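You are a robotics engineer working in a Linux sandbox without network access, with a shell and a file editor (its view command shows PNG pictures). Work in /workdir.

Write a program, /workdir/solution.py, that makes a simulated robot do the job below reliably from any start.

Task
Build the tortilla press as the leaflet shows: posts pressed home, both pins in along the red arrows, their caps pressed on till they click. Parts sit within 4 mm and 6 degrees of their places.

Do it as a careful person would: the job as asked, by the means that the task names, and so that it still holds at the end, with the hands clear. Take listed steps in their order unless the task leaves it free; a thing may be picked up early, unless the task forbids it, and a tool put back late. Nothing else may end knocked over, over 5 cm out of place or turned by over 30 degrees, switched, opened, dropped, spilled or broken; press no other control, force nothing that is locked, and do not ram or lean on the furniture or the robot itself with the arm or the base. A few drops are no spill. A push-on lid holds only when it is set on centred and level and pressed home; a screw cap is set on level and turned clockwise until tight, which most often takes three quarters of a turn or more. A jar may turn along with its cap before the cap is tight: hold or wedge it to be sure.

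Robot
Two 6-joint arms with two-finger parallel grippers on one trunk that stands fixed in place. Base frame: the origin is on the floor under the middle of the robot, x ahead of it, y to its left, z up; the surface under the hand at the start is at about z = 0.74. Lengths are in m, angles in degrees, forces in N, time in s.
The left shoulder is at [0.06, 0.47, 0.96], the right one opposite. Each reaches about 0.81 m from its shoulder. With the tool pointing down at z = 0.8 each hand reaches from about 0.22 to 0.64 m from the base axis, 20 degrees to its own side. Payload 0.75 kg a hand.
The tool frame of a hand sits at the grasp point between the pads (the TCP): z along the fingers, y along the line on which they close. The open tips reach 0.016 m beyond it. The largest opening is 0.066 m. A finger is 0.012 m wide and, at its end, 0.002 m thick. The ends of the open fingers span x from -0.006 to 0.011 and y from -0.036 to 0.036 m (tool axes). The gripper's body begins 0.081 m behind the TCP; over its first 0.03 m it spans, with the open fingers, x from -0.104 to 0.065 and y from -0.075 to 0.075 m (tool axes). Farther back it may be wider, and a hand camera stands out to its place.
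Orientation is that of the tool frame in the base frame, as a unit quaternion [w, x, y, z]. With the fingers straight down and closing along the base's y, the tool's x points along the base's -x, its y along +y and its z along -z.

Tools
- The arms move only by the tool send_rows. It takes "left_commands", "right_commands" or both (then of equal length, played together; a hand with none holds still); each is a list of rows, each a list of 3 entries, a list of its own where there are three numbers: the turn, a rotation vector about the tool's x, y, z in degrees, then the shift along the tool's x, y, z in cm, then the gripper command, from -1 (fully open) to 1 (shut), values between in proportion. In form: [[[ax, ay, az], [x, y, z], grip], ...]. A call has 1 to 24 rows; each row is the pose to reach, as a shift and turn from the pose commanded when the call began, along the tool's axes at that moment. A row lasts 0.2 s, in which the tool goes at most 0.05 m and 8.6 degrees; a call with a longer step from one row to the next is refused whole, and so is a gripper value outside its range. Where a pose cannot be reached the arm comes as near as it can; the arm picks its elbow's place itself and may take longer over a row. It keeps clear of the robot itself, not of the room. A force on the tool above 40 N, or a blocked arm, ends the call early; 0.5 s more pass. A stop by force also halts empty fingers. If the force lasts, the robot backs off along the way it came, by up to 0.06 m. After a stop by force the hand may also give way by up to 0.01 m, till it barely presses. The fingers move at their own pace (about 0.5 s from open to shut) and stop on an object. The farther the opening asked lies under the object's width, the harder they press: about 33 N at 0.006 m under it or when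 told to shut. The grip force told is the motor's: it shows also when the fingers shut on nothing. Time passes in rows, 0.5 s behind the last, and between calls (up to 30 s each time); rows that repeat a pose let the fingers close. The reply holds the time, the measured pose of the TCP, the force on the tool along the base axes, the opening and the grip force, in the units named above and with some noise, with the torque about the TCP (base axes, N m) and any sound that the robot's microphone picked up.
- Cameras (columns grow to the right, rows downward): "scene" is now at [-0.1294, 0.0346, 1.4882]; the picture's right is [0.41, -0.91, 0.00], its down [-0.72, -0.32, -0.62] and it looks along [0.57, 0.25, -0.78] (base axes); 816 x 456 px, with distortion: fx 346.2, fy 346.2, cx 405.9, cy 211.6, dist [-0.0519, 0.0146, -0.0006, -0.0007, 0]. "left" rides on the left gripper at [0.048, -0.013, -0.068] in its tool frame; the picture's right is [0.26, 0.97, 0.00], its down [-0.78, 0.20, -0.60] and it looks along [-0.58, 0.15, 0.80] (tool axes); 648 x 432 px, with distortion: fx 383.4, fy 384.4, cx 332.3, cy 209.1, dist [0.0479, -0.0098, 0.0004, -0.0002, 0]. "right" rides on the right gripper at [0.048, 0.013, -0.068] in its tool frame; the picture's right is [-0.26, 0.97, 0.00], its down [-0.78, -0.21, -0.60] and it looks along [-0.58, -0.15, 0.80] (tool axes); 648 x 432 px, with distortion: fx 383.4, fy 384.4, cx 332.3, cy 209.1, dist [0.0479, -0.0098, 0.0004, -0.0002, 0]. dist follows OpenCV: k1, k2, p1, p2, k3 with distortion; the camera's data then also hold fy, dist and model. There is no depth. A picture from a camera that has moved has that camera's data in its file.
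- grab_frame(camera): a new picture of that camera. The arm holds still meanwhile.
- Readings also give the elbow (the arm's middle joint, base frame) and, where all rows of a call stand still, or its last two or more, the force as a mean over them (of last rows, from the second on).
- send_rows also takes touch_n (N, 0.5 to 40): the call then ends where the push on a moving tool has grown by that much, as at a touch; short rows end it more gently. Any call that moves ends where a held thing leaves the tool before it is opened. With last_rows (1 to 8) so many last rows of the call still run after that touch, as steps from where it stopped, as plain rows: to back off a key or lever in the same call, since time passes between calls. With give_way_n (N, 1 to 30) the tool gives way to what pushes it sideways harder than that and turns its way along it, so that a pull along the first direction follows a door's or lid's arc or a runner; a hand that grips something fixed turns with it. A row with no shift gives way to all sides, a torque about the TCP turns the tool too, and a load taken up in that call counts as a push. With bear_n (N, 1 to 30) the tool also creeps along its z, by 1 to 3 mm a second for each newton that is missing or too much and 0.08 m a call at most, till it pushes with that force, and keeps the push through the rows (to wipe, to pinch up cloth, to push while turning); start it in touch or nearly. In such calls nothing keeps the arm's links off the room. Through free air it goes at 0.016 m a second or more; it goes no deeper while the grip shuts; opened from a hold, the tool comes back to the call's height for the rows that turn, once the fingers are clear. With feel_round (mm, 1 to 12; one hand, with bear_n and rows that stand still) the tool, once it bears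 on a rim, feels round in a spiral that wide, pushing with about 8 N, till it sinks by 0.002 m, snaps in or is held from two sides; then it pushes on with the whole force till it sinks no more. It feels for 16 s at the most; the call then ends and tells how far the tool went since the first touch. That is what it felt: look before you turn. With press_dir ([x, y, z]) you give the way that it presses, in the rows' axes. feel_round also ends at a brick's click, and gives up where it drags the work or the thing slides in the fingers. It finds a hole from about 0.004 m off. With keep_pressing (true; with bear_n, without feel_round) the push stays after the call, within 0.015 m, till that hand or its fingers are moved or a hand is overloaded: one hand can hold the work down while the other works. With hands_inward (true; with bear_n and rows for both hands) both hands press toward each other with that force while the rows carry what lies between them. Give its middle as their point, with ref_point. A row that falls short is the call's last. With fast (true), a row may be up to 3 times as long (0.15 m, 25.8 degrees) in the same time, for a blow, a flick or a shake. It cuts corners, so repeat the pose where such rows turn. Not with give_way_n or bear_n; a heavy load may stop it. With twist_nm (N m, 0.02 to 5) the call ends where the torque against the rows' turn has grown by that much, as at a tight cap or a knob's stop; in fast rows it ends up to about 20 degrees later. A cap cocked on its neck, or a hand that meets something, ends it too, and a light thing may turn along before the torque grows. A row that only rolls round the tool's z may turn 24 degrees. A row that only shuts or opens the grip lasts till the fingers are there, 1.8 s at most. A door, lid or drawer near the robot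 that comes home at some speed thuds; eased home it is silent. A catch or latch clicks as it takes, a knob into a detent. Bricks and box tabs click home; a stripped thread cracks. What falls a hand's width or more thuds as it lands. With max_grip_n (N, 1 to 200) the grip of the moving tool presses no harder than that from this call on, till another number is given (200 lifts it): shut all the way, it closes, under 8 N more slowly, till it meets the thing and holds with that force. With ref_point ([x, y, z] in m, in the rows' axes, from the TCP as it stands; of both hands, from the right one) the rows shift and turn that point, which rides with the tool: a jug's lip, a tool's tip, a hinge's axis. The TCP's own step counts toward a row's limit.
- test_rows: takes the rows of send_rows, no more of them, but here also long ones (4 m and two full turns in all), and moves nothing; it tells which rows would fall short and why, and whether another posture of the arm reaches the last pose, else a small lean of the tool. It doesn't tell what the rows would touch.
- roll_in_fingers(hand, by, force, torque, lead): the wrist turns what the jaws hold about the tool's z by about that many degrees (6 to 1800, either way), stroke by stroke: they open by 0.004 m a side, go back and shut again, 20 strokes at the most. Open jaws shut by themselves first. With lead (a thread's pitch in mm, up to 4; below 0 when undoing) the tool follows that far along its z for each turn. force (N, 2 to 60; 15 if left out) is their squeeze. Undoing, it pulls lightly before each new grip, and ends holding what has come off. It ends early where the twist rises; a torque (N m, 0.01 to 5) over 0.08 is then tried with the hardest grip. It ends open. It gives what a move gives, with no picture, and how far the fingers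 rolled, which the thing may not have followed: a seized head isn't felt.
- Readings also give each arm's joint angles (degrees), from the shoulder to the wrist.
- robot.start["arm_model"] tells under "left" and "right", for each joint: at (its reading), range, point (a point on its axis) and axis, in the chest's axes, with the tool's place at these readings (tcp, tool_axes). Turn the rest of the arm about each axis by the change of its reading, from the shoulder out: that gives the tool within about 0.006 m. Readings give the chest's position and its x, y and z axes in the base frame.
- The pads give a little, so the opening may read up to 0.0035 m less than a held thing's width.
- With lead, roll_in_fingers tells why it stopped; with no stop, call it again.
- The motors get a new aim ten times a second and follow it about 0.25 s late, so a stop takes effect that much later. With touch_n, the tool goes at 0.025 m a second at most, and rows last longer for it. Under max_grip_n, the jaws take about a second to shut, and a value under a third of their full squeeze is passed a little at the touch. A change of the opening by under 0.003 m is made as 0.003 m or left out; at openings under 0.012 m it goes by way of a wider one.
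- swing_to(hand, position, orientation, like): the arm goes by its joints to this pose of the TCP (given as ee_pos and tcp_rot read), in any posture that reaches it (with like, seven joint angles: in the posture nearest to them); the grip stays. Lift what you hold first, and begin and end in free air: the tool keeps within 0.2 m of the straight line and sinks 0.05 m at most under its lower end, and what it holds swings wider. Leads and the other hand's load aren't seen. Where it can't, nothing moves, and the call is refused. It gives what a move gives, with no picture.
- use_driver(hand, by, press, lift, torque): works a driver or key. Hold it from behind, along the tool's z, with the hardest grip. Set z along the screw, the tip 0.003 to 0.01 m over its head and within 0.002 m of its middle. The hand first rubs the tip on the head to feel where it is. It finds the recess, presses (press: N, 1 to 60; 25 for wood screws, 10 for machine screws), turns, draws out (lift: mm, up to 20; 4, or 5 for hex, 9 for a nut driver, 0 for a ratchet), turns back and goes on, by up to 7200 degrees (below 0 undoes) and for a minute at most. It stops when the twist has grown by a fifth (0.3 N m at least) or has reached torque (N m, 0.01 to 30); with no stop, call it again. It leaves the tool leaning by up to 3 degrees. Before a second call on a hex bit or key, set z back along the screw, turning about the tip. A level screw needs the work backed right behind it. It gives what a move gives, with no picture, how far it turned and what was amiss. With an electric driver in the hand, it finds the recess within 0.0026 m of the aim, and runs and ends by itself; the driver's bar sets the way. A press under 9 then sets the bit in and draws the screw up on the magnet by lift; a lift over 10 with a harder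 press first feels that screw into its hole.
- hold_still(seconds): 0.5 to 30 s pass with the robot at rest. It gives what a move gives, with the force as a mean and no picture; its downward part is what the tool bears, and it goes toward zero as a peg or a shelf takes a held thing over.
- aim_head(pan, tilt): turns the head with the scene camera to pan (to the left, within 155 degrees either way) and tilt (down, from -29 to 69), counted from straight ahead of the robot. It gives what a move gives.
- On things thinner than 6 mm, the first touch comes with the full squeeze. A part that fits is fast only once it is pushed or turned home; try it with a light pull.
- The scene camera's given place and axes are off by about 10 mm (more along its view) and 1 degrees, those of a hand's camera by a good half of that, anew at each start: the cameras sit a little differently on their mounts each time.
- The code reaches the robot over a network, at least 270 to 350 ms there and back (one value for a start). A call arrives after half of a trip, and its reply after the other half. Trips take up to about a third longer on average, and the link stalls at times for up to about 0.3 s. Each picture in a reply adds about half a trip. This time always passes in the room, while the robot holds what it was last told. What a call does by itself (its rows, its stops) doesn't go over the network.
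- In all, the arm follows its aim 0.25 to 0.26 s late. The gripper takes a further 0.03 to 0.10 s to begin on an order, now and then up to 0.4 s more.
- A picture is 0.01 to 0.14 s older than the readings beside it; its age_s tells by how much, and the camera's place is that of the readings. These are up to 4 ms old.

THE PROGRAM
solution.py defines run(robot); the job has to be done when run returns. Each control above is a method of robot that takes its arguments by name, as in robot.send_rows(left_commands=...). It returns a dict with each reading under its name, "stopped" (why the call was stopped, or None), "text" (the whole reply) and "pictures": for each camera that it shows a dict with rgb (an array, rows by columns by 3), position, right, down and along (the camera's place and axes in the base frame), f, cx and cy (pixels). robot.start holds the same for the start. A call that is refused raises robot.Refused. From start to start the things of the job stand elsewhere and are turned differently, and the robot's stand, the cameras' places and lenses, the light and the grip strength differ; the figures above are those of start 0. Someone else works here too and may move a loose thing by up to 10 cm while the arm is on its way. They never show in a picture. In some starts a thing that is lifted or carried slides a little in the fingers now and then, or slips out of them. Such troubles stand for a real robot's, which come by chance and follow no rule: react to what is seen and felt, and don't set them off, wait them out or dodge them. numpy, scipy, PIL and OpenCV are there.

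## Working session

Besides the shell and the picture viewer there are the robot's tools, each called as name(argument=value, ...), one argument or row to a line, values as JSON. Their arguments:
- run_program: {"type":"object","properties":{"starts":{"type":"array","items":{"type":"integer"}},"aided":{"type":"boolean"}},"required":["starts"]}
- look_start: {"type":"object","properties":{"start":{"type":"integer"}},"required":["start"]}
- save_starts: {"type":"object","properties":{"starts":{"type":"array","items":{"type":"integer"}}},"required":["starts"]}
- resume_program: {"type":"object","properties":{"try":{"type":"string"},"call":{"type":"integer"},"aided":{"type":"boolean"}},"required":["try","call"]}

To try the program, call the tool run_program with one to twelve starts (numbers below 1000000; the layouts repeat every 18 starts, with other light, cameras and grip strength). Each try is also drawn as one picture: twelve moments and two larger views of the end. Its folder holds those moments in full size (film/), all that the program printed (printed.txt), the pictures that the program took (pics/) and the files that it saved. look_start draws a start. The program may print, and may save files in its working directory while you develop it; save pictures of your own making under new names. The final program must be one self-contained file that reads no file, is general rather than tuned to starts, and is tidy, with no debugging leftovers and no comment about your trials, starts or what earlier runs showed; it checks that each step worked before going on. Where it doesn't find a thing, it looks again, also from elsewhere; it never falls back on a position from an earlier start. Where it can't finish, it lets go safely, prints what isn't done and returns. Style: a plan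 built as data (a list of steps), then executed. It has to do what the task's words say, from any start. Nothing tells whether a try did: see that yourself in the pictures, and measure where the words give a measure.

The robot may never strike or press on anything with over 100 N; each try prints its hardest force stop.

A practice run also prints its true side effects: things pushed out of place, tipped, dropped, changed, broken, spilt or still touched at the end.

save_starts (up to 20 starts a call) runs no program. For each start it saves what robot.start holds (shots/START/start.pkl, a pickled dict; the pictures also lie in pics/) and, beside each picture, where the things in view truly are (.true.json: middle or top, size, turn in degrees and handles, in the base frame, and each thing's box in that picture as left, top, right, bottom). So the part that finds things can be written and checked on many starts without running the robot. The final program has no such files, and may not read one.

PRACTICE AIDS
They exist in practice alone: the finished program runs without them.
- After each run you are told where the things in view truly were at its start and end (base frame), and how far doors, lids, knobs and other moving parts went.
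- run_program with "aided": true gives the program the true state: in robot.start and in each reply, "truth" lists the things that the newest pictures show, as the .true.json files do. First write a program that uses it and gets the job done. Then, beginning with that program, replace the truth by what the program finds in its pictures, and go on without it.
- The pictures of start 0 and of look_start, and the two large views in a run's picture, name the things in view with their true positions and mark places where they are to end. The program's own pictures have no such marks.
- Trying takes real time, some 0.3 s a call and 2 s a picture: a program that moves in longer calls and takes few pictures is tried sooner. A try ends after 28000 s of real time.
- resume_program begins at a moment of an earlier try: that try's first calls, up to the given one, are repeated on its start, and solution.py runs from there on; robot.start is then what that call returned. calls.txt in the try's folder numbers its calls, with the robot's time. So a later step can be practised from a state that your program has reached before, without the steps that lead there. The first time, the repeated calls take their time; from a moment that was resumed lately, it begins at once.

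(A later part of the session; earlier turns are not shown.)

View /tmp/m.jpg

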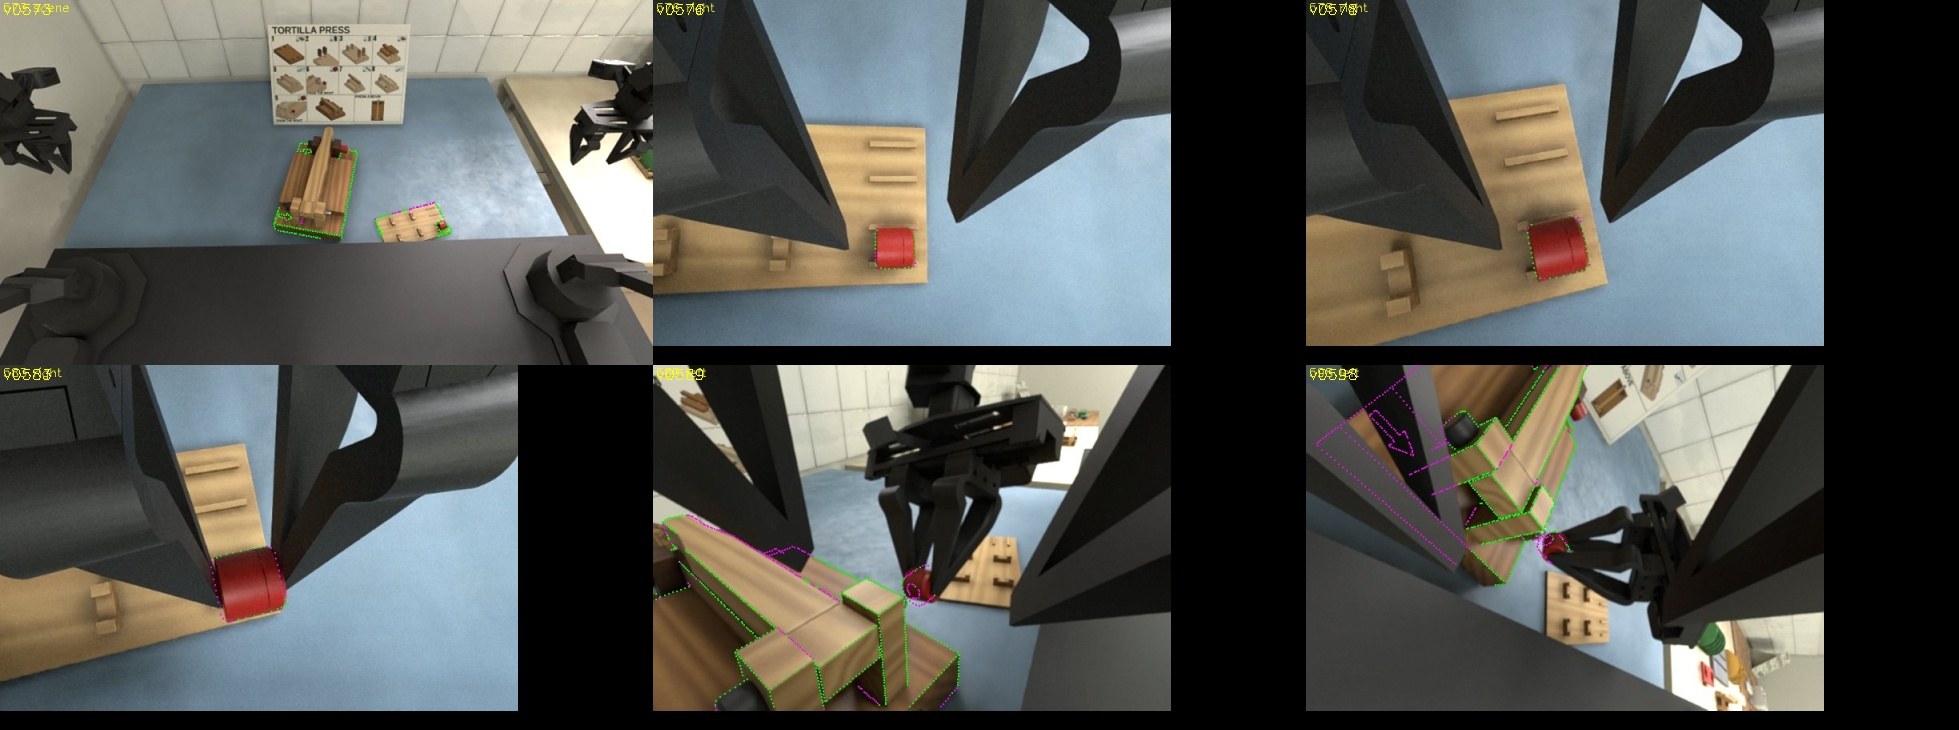

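```bash
cd /workdir; cat src/d_see.py src/e_find.py
```

```text
from c_arms import *
# ---------------------------------------------------------------- pictures

class Picture:
    """One camera frame: its lens, and its brightness and two hues at several scales."""

    def __init__(self, data, table=None):
        self.rgb = np.asarray(data['rgb'], np.float32)
        self.size = np.array(self.rgb.shape[1::-1])
        self.focal = np.array([data['f'], data.get('fy', data['f'])])
        self.centre = np.array([data['cx'], data['cy']])
        self.dist = np.array(data.get('dist', np.zeros(5)), float)
        u, _, v = np.linalg.svd(np.array([data['right'], data['down'], data['along']]).T)
        self.told = pose(u @ v, data['position'])
        self.hidden = np.zeros(self.rgb.shape[:2], np.uint8)
        self.floor = 0.06 * float(np.percentile(self.rgb[::4, ::4], 80)) + 2
        self._maps, self.fits, self.camera, self.colours = {}, {}, None, None
        self.table = np.zeros(3, np.float32)
        tones = self.tones(cv2.GaussianBlur(self.rgb, (0, 0), 2)[::4, ::4])
        bluest = np.median(tones[tones[..., 1] < np.percentile(tones[..., 1], 10) + 0.03], 0)
        bluest[1] = min(bluest[1], -0.2)
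        self.table = bluest if table is None or bluest[1] < table[1] + 0.06 else table

    def tones(self, rgb):
        r, g, b = np.moveaxis(np.log(rgb + self.floor), -1, 0)
        return np.stack([(r + g + b) / 3, r - b, g - (r + b) / 2], -1) - self.table

    def map(self, blur):
        if blur not in self._maps:
            self._maps[blur] = cv2.GaussianBlur(self.tones(cv2.GaussianBlur(self.rgb, (0, 0), 0.7)), (0, 0), blur)
        return self._maps[blur]

    def project(self, points):
        xy = points[..., :2] / np.maximum(points[..., 2:], 0.004)
        k1, k2, p1, p2 = self.dist[:4]
        r2 = np.minimum(np.sum(xy * xy, -1), 2.5)
        x, y = np.clip(xy[..., 0], -2, 2), np.clip(xy[..., 1], -2, 2)
        skew = np.stack([2 * p1 * x * y + p2 * (r2 + 2 * x * x), p1 * (r2 + 2 * y * y) + 2 * p2 * x * y], -1)
        return (xy * (1 + k1 * r2 + k2 * r2 * r2)[..., None] + skew) * self.focal + self.centre

    def rays(self, pixels):
        K = np.array([[self.focal[0], 0, self.centre[0]], [0, self.focal[1], self.centre[1]], [0, 0, 1]])
        xy = cv2.undistortPoints(np.asarray(pixels, float).reshape(-1, 1, 2), K, self.dist)[:, 0]
        return np.c_[xy, np.ones(len(xy))]

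    def index(self, uv):
        """Flat pixel indices, and whether each is in plain view."""
        u, v = np.rint(uv[..., 0]).astype(int), np.rint(uv[..., 1]).astype(int)
        w, h = self.size
        flat = np.clip(v, 0, h - 1) * w + np.clip(u, 0, w - 1)
        return flat, (u > 1) & (v > 1) & (u < w - 2) & (v < h - 2) & (self.hidden.ravel()[flat] == 0)

    def paint(self, canvas, corners, value, grow=3):
        """Fills what a convex body, given by its corners in the camera's frame, covers."""
        if corners[:, 2].min() <= 0.005:
            a, b = np.triu_indices(len(corners), 1)
            corners = (corners[a] + np.linspace(0, 1, 30)[:, None, None] * (corners[b] - corners[a])).reshape(-1, 3)
        else:
            corners = np.linspace(corners, np.roll(corners, 1, 0), 6).reshape(-1, 3)
        corners = corners[corners[:, 2] > 0.005]
        if len(corners) > 3:
            hull = cv2.convexHull(np.rint(self.project(corners)).astype(np.int32))
            cv2.fillConvexPoly(canvas, hull, value)
            cv2.polylines(canvas, [hull], True, value, 2 * grow)


def blocked(points, solids, slack=0.0003):
    """Which points (camera frame) lie behind one of the solids."""
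    out = np.zeros(len(points), bool)
    for planes in solids:
        along = points @ planes[:, :3].T
        room = planes[:, 3] - slack
        with np.errstate(divide='ignore', invalid='ignore'):
            t = room / along
        enter = np.where(along < 0, t, 0).max(1)
        leave = np.where(along > 0, t, 1).min(1)
        out |= np.maximum(enter, 0) < np.minimum(leave, 1)
    return out


class Edges:
    """The edge points of a shape that a picture should show, with the shape at T in the camera's frame."""

    def __init__(self, picture, shape, T, screens=(), margin=0.0, pitch=3.0, pick=None):
        rows = shape.rows
        eye = inv(T)[:3, 3]
        sight = unit(eye - rows[:, :3])
        f1, f2 = np.sum(sight * rows[:, 6:9], 1), np.sum(sight * rows[:, 9:12], 1)
        kind = rows[:, 12]
        rim = (f1 > 0) != (f2 > 0)
        use = np.where(kind >= OPENING, f1 > 0.25, rim | ((kind == SHARP) & (np.minimum(f1, f2) > 0.1)))
        index = np.flatnonzero(use) if pick is None else pick
        points = move(T, rows[index, :3])
        uv = picture.project(points)
        step = (picture.project(move(T, rows[index, :3] + 0.01 * rows[index, 3:6])) - uv) * 100
        length = norm(step, axis=1)
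        if pick is None:
            keep = (points[:, 2] > 0.012) & (uv > -margin).all(1) & (uv < picture.size + margin).all(1)
            keep &= np.diff(np.floor(np.cumsum(np.minimum(length, pitch)) / pitch + 1e-6), prepend=0) > 0
            keep[keep] = ~blocked(points[keep], solids_at(shape.solids, T))
            keep[keep] = ~blocked(points[keep], screens, -0.0005)
            index, points, uv, step, length = index[keep], points[keep], uv[keep], step[keep], length[keep]
        rows = rows[index]
        self.index, self.uv, self.kind, self.stuff = index, uv, rows[:, 12].astype(int), rows[:, 13].astype(int)
        self.rim = rim[index] & (self.kind < OPENING)
        self.length, self.scale = np.maximum(length, pitch), picture.focal[0] / np.maximum(1000 * points[:, 2], 12)
        outward = np.where((self.kind >= OPENING)[:, None], rows[:, 9:12], rows[:, 6:9] + rows[:, 9:12])
        normal = unit(step[:, ::-1] * (1, -1))
        away = picture.project(move(T, rows[:, :3] + 1e-5 * outward)) - uv
        self.normal = normal * np.where(np.sum(normal * away, 1) < 0, -1, 1)[:, None]
        steps = [np.broadcast_to(e, rows[:, :3].shape) for e in np.eye(3)] + [np.cross(e, rows[:, :3]) for e in np.eye(3)]
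        self.jacobian = np.stack([(picture.project(move(T, rows[:, :3] + 1e-6 * s)) - uv) * 1e6 for s in steps], -1)
        self.across = np.einsum('nk,nkj->nj', self.normal, self.jacobian)
        self.behind = 2 * move(T, rows[:, :3] + 0.001 * unit(outward))
        # An outline may look a little wide or narrow; that of a steel shaft, which mirrors what is round it, much more so.
        steel, along = self.stuff == STEEL, rows[:, 0] / SHAFT
        self.swelling = self.scale[:, None] * np.c_[0.15 * (self.rim & ~steel), 0.5 * steel * along, 0.5 * steel * (1 - along)]

    def tell(self, sure, miss=0.0, size=np.zeros(3)):
        """The information that the points give on the pose, whatever the swelling, and which way their offsets pull.

        Close up, the shape's own errors count for more than the pixels."""
        w = sure * np.minimum(self.length, 12) / (3 + self.scale ** 3 * np.where(self.stuff == STEEL, 1.5, 0.4))
        J = np.c_[self.across, self.swelling]
        info, pull = J.T @ (J * w[:, None]), J.T @ (w * miss)
        by_size = info[:6, 6:] @ inv(info[6:, 6:] + np.eye(3))
        return info[:6, :6] - by_size @ info[6:, :6], pull[:6] - by_size @ (pull[6:] - size)


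# Hues (red over blue, green over both) of each material, counted from the table's, with their spread.
HUES = np.array([[0.92, 0.03], [0.78, 0.05], [0.66, -0.07], [1.25, -0.35], [0.25, 0], [0.27, 0]], np.float32)
SPREAD = np.array([[0.33, 0.13], [0.33, 0.13], [0.30, 0.13], [0.50, 0.25], [0.35, 0.15], [0.28, 0.15]], np.float32)


def likeness(tones, stuff):
    d = np.sum(((tones[..., 1:] - HUES[stuff]) / SPREAD[stuff]) ** 2, -1)
    return 1 / (1 + (d / 2) ** 2)


def evidence(inner, outer, edges):
    """How much the tones on the two sides look like each edge: 0 to 1."""
    d = outer - inner
    light = np.where(edges.kind == OPENING, np.maximum(d[..., 0], 0), np.where(edges.kind == MARK, 0, d[..., 0]))
    hue = np.where(edges.kind == OPENING, 0, np.where(edges.kind == MARK, 3 * np.maximum(d[..., 2], 0) ** 2,
                                                      d[..., 1] ** 2 + 2 * d[..., 2] ** 2))
    contrast = light * light + 2 * hue
    own = np.where((edges.kind == OPENING)[:, None], outer, inner)
    return contrast / (contrast + 0.08) * (0.15 + 0.85 * likeness(own, edges.stuff))


UNSEEN = 0.35


def agreement(picture, edges, uv, reach):
    """Evidence for each edge point when it lies at uv, looked for within the reach in pixels."""
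    tones = picture.map(max(0.5, reach / 2)).reshape(-1, 3)
    a, seen_a = picture.index(uv - reach * edges.normal)
    b, seen_b = picture.index(uv + reach * edges.normal)
    return np.where(seen_a & seen_b, evidence(tones[a], tones[b], edges), UNSEEN)


def root(cov):
    w, v = np.linalg.eigh(cov)
    return v * np.sqrt(np.maximum(w, 1e-16))


def search(picture, shape, T, cov, screens, rng):
    """Annealed search within the given uncertainty; returns a few likely poses."""
    L = root(cov)
    edges = Edges(picture, shape, T, screens)
    if len(edges.uv) < 6:
        edges = Edges(picture, shape, T, screens, 60)
    if len(edges.uv) < 6:
        return [T]
    spread = float(np.sqrt(np.mean(np.sum((edges.jacobian @ L) ** 2, (1, 2)))))
    if spread < 1.0:
        return [T]
    extent = float(np.sqrt(np.sum(np.var(edges.uv, 0))))
    stages = [r for r in (10, 6, 3.5, 2) if r <= max(2, min(1.2 * spread, extent / 5))]
    z = np.zeros((1, 6))
    for stage, reach in enumerate(stages):
        edges = Edges(picture, shape, T @ twist(L @ z[0]), screens, 2 * spread if stage == 0 else 30)
        if len(edges.uv) > 170:
            edges = Edges(picture, shape, T @ twist(L @ z[0]), screens, pick=np.sort(rng.choice(
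                edges.index, 170, False, unit_sum(np.where(edges.kind >= OPENING, 2.5, 1.0)))))
        if len(edges.uv) < 6:
            break
        across = edges.across @ L
        stride = root(inv(across.T @ across / len(across) / reach ** 2 + 2 * np.eye(6)))
        points = shape.rows[edges.index, :3]

        def merit(z):
            uv = picture.project(move(T @ twist(z @ L.T), points).astype(np.float32))
            worth = min(len(points), 100) * 0.9
            return worth * agreement(picture, edges, uv, reach).mean(1) - 0.5 * np.sum(z * z, 1)

        if stage == 0:
            count = int(np.clip(150 * (spread / reach) ** 2, 150, 2500))
            z = np.vstack([z, 1.15 * rng.standard_normal((count, 6))])
        score = merit(z)
        keep = 10 if stage == 0 else 4
        chosen = []
        for i in np.argsort(-score)[:300]:
            if all(np.sqrt(np.mean((across @ (z[i] - z[j])) ** 2)) > 0.7 * reach for j in chosen):
                chosen.append(i)
                if len(chosen) == keep:
                    break
        z, score = z[chosen], score[chosen]
        for scale in (1.0, 0.7, 0.5, 0.4, 0.3):
            tries = z[:, None] + scale * rng.standard_normal((len(z), 24, 6)) @ stride.T * 0.6
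            scores = merit(tries.reshape(-1, 6)).reshape(len(z), -1)
            weights = np.exp(np.minimum(scores - scores.max(1, keepdims=True), 0) / 1.5)
            mean = np.einsum('ct,ctj->cj', weights / weights.sum(1, keepdims=True), tries)
            tries = np.concatenate([tries, mean[:, None], z[:, None]], 1)
            scores = np.c_[scores, merit(mean), score]
            z, score = tries[np.arange(len(z)), scores.argmax(1)], scores.max(1)
        order = np.argsort(-score)
        z, score = z[order], score[order]
    return [T @ twist(L @ v) for v in z[:2]]


def unit_sum(w):
    return w / w.sum()


def measure(picture, edges, reach):
    """Offset of the nearest fitting edge along each point's normal, its evidence, and whether it is in view."""
    offsets = np.arange(-reach - 2, reach + 2.01, 0.5)
    tangent = edges.normal[:, ::-1] * (1, -1)
    line = edges.uv[:, None] + offsets[:, None] * edges.normal[:, None]
    rgb = 0
    for side in (-1.5, 0, 1.5):
        at = (line + side * tangent[:, None]).astype(np.float32)
        rgb = rgb + cv2.remap(picture.rgb, at[..., 0], at[..., 1], cv2.INTER_LINEAR, borderMode=cv2.BORDER_REPLICATE) / 3
    rgb = cv2.GaussianBlur(rgb, (5, 1), 1.0)
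    tones = picture.tones(rgb).transpose(1, 0, 2)
    strength = evidence(tones[:-8], tones[8:], edges).T
    slope = norm(rgb[:, 5:-3] - rgb[:, 3:-5], axis=2)
    offsets = offsets[4:-4]
    peak = np.zeros(slope.shape, bool)
    peak[:, 1:-1] = (slope[:, 1:-1] >= slope[:, :-2]) & (slope[:, 1:-1] > slope[:, 2:])
    worth = peak * strength * np.sqrt(slope / (slope.max(1, keepdims=True) + 1e-6)) * np.exp(-0.5 * (offsets / (0.7 * reach)) ** 2)
    i, k = np.arange(len(slope)), np.clip(worth.argmax(1), 1, len(offsets) - 2)
    a, b, c = slope[i, k - 1], slope[i, k], slope[i, k + 1]
    found = offsets[k] + 0.5 * np.clip(0.5 * (a - c) / np.minimum(a - 2 * b + c, -1e-6), -0.5, 0.5)
    seen = picture.index(edges.uv - 2 * edges.normal)[1] & picture.index(edges.uv + 2 * edges.normal)[1]
    return found, strength[i, k] * peak[i, k] * seen, seen


class Fit:
    """A shape's pose in a picture, refined on its edges, with what the picture tells about it."""

    def __init__(self, picture, shape, T, prior, cov, screens):
        self.T, self.info, self.pull = T, np.zeros((6, 6)), np.zeros(6)
        self.seen, self.support, self.share, self.merit = 0, 0.0, 0.0, -np.inf
        precision, size = np.eye(9), np.zeros(3)
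        precision[:6, :6] = inv(cov + 1e-13 * np.eye(6))
        for reach, soft in ((4, 2.0), (3, 1.2), (2.5, 0.8), (2.5, 0.7)):
            edges = Edges(picture, shape, self.T, screens)
            if len(edges.uv) < 6:
                return
            edges.uv += (edges.swelling @ size)[:, None] * edges.normal
            found, strength, seen = measure(picture, edges, reach)
            J, off = np.c_[edges.across, edges.swelling], np.r_[twist_of(inv(prior) @ self.T), size]
            miss, slack = found, np.hypot(1, 0.2 * edges.scale)
            for _ in range(4):
                sure = np.clip(1.6 * strength - 0.25, 0, 1) / (1 + (miss / soft / slack) ** 2) ** 2
                w = sure * np.minimum(edges.length, 12) / 3 / slack ** 2
                step = np.linalg.solve(J.T @ (J * w[:, None]) + precision, J.T @ (w * found) - precision @ off)
                miss = found - J @ step
            self.T, size = self.T @ twist(step[:6]), size + step[6:]
        self.info, self.pull = edges.tell(sure, miss, size)
        good = np.clip(2.5 * strength - 0.25, 0, 1) / (1 + (miss / 1.3 / slack) ** 4)
        plain = edges.rim & ~blocked(edges.behind, solids_at(shape.solids, self.T))
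        count = seen * np.where(plain | (edges.kind >= OPENING), 1, 0.4) * edges.length / 3
        self.edges, self.good = edges, good
        self.seen, self.support = float(count.sum()), float(count @ good)
        self.share = self.support / max(self.seen, 1)
        off = twist_of(inv(prior) @ self.T)
        self.surprise = float(off @ precision[:6, :6] @ off)
        self.merit = 0.6 * (self.support - 0.4 * self.seen) - 0.5 * (self.surprise + size @ size)


def locate(picture, shape, T, cov, screens, rng):
    return max((Fit(picture, shape, start, T, cov, screens) for start in search(picture, shape, T, cov, screens, rng)),
               key=lambda fit: fit.merit)
from d_see import *

# ---------------------------------------------------------------- finding things by their colour

BLUE, UNKNOWN = 6, 7
PITCH = 0.003
MAP_X, MAP_Y = np.meshgrid(np.arange(0.12, 1.1, PITCH), np.arange(-0.85, 0.85, PITCH), indexing='ij')
# Brightness and hues of oak, pine, walnut, red, steel or paper, black and the table, and their spreads.
LOOKS = np.array([[-0.2, 0.93, 0.025], [0.05, 0.78, 0.04], [-0.5, 0.68, -0.07], [-0.2, 1.1, -0.37], [0.3, 0.34, 0],
                  [-0.8, 0.3, 0], [0, 0.03, 0]], np.float32)
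LOOKS_SPREAD = np.array([[0.5, 0.17, 0.04], [0.5, 0.15, 0.04], [0.45, 0.2, 0.04], [0.5, 0.3, 0.12], [0.4, 0.11, 0.04],
                         [0.35, 0.14, 0.04], [0.5, 0.11, 0.04]], np.float32)
GLARE = np.float32([0.7, 0.33, 0])


def materials(picture):
    """For each pixel, how likely it shows each material; the two light woods count as one."""
    if picture.colours is None:
        d = np.min([np.sum(((picture.map(0.5)[:, :, None] - LOOKS - share * (GLARE - LOOKS)) / LOOKS_SPREAD) ** 2, -1) + 4 * share
                    for share in (0, 0.35)], 0)
        p = np.exp(-0.5 * (d - d.min(-1, keepdims=True)))
        picture.colours = p = p / p.sum(-1, keepdims=True)
        p[..., OAK] = p[..., PINE] = p[..., OAK] + p[..., PINE]
    return picture.colours


def from_above(picture, view, image, height):
    """An image of the picture's size as a map of the level plane at that height; zero where it is not seen."""
    points = move(view, np.stack([MAP_X, MAP_Y, np.full_like(MAP_X, height)], -1).astype(np.float32))
    uv = picture.project(points).astype(np.float32)
    ahead = norm(points[..., :2], axis=-1) < 1.55 * points[..., 2]
    return cv2.remap(image.astype(np.float32), uv[..., 0], uv[..., 1], cv2.INTER_LINEAR) * ahead


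def stencil(polygons, radius):
    """Convex outlines, in m round the middle, drawn at the map's pitch."""
    half = int(radius / PITCH) + 7
    fine = np.zeros((6 * half + 3,) * 2, np.uint8)
    for points in polygons:
        cv2.fillConvexPoly(fine, cv2.convexHull(np.rint(3 * (points[:, 1::-1] / PITCH + half) + 1).astype(np.int32)), 1)
    return cv2.resize(fine.astype(np.float32), (2 * half + 1,) * 2, interpolation=cv2.INTER_AREA)


def matched(image, kernel):
    return cv2.filter2D(image, -1, kernel, borderType=cv2.BORDER_CONSTANT)


def table_top(picture, view):
    """The least and greatest x and y of the table's top, as far as it shows."""
    blue = cv2.erode((from_above(picture, view, materials(picture)[..., BLUE], TABLE) > 0.7).astype(np.uint8), np.ones((5, 5)))
    _, labels, stats, _ = cv2.connectedComponentsWithStats(blue)
    top = np.isin(labels, 1 + np.flatnonzero(stats[1:, cv2.CC_STAT_AREA] > 0.25 * stats[1:, cv2.CC_STAT_AREA].max()))
    x, y = MAP_X[top.sum(1) > 0.2 / PITCH, 0], MAP_Y[0, top.sum(0) > 0.15 / PITCH]
    return np.array([[x.min() + 0.01, y.min()], [x.max(), y.max()]])


def leaflet_foot(picture, view, table):
    """The pose of the line on which the leaflet stands, or None."""
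    light, warmth, _ = np.moveaxis(picture.map(0.5), -1, 0)
    paper = from_above(picture, view, (light > -0.15) & (warmth > 0.18) & (warmth < 0.66), TABLE)
    paper = (2 * paper - 1) * (MAP_X < table[1, 0]) * (MAP_Y > table[0, 1]) * (MAP_Y < table[1, 1])
    found = []
    for yaw in range(-30, 31, 3):
        sheet = stencil([move(Rz(yaw), ring(0, 0.1, -0.21, 0.21, 0))], 0.26)
        round_it = stencil([move(Rz(yaw), ring(-0.03, 0.03, -0.24, 0.24, 0))], 0.26)
        weights = np.where(sheet > 0, sheet * (0.25 + round_it), -round_it)
        score = matched(paper, weights / abs(weights).sum())
        i = score.argmax()
        found.append((score.flat[i], yaw, MAP_X.flat[i], MAP_Y.flat[i]))
    score, yaw, x, y = max(found)
    return shift(x, y, TABLE) @ Rz(yaw) if score > 0.25 else None


def lying(kind, turned):
    """A part turned so, on a surface at the origin."""
    points = move(turned, SHAPES[kind].points)
    return pose(None, -np.r_[(points.min(0) + points.max(0))[:2] / 2, points[:, 2].min()]) @ turned


POST_RESTS = [Ry(-90), Rx(90), Rx(180), Rx(0)]
RESTS = {kind: [lying(kind, turned) for turned in ways] for kind, ways in {
    'base': [Rx(0)], 'plate': [Rx(0)], 'rest': [Rx(0)], 'lever': [Rx(0), Ry(90)], 'short post': POST_RESTS,
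    'tall post': POST_RESTS, 'pin': [Ry(3.7)], 'cap': [Rx(0), Ry(-90), Ry(90)]}.items()}


def coloured_solids(kind, rest):
    """Corners and material of the solids that a part shows; the rest is known by what lies on it."""
    bodies = [(kind, rest)] + [(other, rest @ T) for other, T in ON_REST.values() if kind == 'rest']
    return [(move(T, corners), stuff) for k, T in bodies for corners, stuff in zip(SHAPES[k].corners, SHAPES[k].stuffs)]


def sightings(picture, view, explained, allowed, kind, rest, height):
    """Places where a part, lying so at that height, would account for colours that nothing known does.

    Gives pairs of a score, up to 1, and the part's pose."""
    colours, radius, solids = materials(picture), SHAPES[kind].radius, coloured_solids(kind, rest)
    expected = np.take_along_axis(colours, np.minimum(explained, BLUE)[..., None].astype(int), -1)[..., 0]
    crop = np.ix_(allowed.any(1), allowed.any(0))
    x, y, maps = MAP_X[crop], MAP_Y[crop], {}
    for stuff in dict.fromkeys(stuff for _, stuff in solids):
        level = 0.6 * next(corners[:, 2].max() for corners, s in solids if s == stuff)
        own = colours[..., stuff]
        gain = np.where(explained == BLUE, own - 0.25 * (1 - own) - 0.75 * expected, own - expected) * (explained != UNKNOWN)
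        maps[stuff] = (from_above(picture, view, gain, height + level) * allowed)[crop]
    yaws = np.arange(0, 360, 5 if radius > 0.08 else 10 if radius > 0.02 else 30)
    scores = np.zeros((len(yaws),) + x.shape, np.float32)
    for score, yaw in zip(scores, yaws):
        covered = 0
        for stuff in list(maps)[::-1]:
            inside = stencil([move(Rz(yaw), corners) for corners, s in solids if s == stuff], radius)
            fringe = cv2.dilate(inside, np.ones((9, 9))) - cv2.dilate(inside, np.ones((3, 3)))
            score += matched(maps[stuff], inside * (1 - covered)) - 0.4 * matched(np.maximum(maps[stuff], 0), fringe)
            covered = np.maximum(covered, inside)
        score /= covered.sum()
    found, best = [], scores.max(0)
    least = max(0.15, 0.6 * best.max())
    for _ in range(3):
        distance = np.hypot(x - x.flat[best.argmax()], y - y.flat[best.argmax()])
        near = np.flatnonzero(distance < 0.006 + 0.25 * radius)
        local = scores.reshape(len(yaws), -1)[:, near]
        top, where = local.max(1), near[local.argmax(1)]
        peaks = np.flatnonzero((top >= np.roll(top, 1)) & (top >= np.roll(top, -1)) & (top > max(least, top.max() - 0.2)))
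        found += [(float(top[i]), shift(x.flat[where[i]], y.flat[where[i]], height) @ Rz(yaws[i]) @ rest)
                  for i in (peaks[np.argsort(-top[peaks])][:4] if kind != 'cap' or not len(peaks) else range(len(yaws)))]
        best = np.where(distance < 0.012 + 0.5 * radius, -1, best)
        if best.max() < least:
            break
    return found
```

```bash
cd /workdir; sed -n 1,119p src/b_shapes.py; grep -h "find scene \(cap\|pin\)" runs/01[1238]_*/log.txt | awk '{print $4,$6,$7}' | sort | uniq -c; for f in runs/01[1238]_*/log.txt; do grep -A14 -E "> (pick|regrip) .*(cap|pin) [12]" $f | grep "< hold" | sed -E 's/.*op ([0-9.]+).*/\1/'; done | sort | uniq -c
```

```text
from a_geo import *

# ---------------------------------------------------------------- shapes

ROUND, SHARP, OPENING, MARK = range(4)
OAK, PINE, WALNUT, RED, STEEL, BLACK = range(6)
BORE = 0.0055


class Shape:
    """Convex solids, with points along their edges and round the holes and marks on them."""

    def __init__(self):
        self.solids, self.corners, self.stuffs, self.marks, self.rows = [], [], [], [], []

    def _edge(self, a, b, n1, n2, kind, stuff, pitch):
        count = max(1, int(round(norm(b - a) / pitch)))
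        for s in (np.arange(count) + 0.5) / count:
            self.rows.append(np.r_[a + s * (b - a), (b - a) / count, n1, n2, kind, stuff])

    def loft(self, rings, stuff, pitch=0.002):
        rings = np.array(rings, float)
        m, k = rings.shape[:2]
        middle = rings.mean((0, 1))
        nxt = np.roll(rings, -1, 1)
        side = unit(np.cross(nxt[1:] - rings[:-1], rings[1:] - nxt[:-1]))
        side *= np.sign(np.sum(side * (rings[:-1] - middle), -1, keepdims=True))
        ends = [unit(np.cross(r - r.mean(0), np.roll(r, -1, 0) - r.mean(0)).sum(0)) for r in rings[[0, -1]]]
        ends = [n * np.sign(n @ (r[0] - middle)) for n, r in zip(ends, rings[[0, -1]])]
        normals = np.vstack([side.reshape(-1, 3), ends])
        points = rings.reshape(-1, 3)
        self.solids.append(np.c_[normals, (points @ normals.T).max(0)])
        self.corners.append(points)
        self.stuffs.append(stuff)
        for i in range(m):
            for j in range(k):
                edges = [(nxt[i, j], side[i - 1, j] if i else ends[0], side[i, j] if i < m - 1 else ends[1])]
                if i < m - 1:
                    edges.append((rings[i + 1, j], side[i, j - 1], side[i, j]))
                for b, n1, n2 in edges:
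                    self._edge(rings[i, j], b, n1, n2, SHARP if n1 @ n2 < 0.5 else ROUND, stuff, pitch)
        return self

    def outline(self, points, normal, kind, stuff):
        points, normal = np.array(points, float), np.array(normal, float)
        nxt = np.roll(points, -1, 0)
        sense = np.sign(np.cross(points, nxt).sum(0) @ normal)
        self.marks.append(points)
        for a, b in zip(points, nxt):
            self._edge(a, b, normal, sense * unit(np.cross(b - a, normal)), kind, stuff, 0.0015)
        return self

    def bore(self, half, y, z, stuff):
        for s in (-1, 1):
            self.outline(disc(s * half, BORE) + (0, y, z), (s, 0, 0), OPENING, stuff)
        return self

    def done(self):
        rows = np.array(self.rows)
        keep = np.ones(len(rows), bool)
        for n1, n2 in ((rows[:, 6:9], rows[:, 9:12]), (rows[:, 9:12], rows[:, 6:9])):
            probe = rows[:, :3] + 0.0004 * n1 - 0.0003 * unit(n2 - n1 * np.sum(n1 * n2, 1, keepdims=True))
            for planes in self.solids:
                keep &= (probe @ planes[:, :3].T > planes[:, 3]).any(1)
        self.rows = rows[keep | (rows[:, 12] >= OPENING)]
        self.points = np.vstack(self.corners)
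        self.middle = (self.points.min(0) + self.points.max(0)) / 2
        self.radius = norm(self.points - self.middle, axis=1).max()
        self.skin = thin(np.vstack([self.points, self.rows[:, :3]]), max(0.007, self.radius / 9))
        return self


def thin(points, pitch):
    return points[np.unique(np.floor(points / pitch).astype(int), axis=0, return_index=True)[1]]


def rect(x, y, z, y0=0.0):
    return np.array([(-x, y0 - y, z), (x, y0 - y, z), (x, y0 + y, z), (-x, y0 + y, z)])


def ring(x0, x1, y0, y1, z):
    return np.array([(x0, y0, z), (x1, y0, z), (x1, y1, z), (x0, y1, z)])


def section(x, y, z0, z1):
    return np.array([(-x, y, z0), (x, y, z0), (x, y, z1), (-x, y, z1)])


def disc(x, radius, sides=24):
    a = np.arange(sides) * 2 * np.pi / sides
    return np.c_[np.full(sides, x), radius * np.cos(a), radius * np.sin(a)]


def solids_at(solids, T):
    out = []
    for planes in solids:
        n = planes[:, :3] @ T[:3, :3].T
        out.append(np.c_[n, planes[:, 3] + n @ T[:3, 3]])
    return out


def combined(bodies):
    """One shape made of several, which are given as pairs of a pose and a shape."""
    whole = Shape()
    for T, shape in bodies:
        whole.solids += solids_at(shape.solids, T)
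        whole.corners += [move(T, corners) for corners in shape.corners]
        directions = shape.rows[:, 3:12].reshape(-1, 3, 3) @ T[:3, :3].T
        whole.rows += list(np.c_[move(T, shape.rows[:, :3]), directions.reshape(-1, 9), shape.rows[:, 12:]])
    return whole.done()


def outside(points, solids):
    """How far each point lies outside the solids, at the least; below zero inside."""
    return np.min([(points @ planes[:, :3].T - planes[:, 3]).max(-1) for planes in solids], 0)


# ---------------------------------------------------------------- the kit
# In the base's frame the arrows point along x and the short posts stand at +y. All holes run along x.
      3 cap True False
      1 cap True True
      2 pin True True
     34 0.0
     21 0.0087
     25 0.0088
      3 0.0089
      5 0.009
      1 0.0192
      2 0.0204
     24 0.0205
     35 0.0206
     41 0.0207
     22 0.0208
     38 0.0209
     19 0.021
      4 0.0211
```

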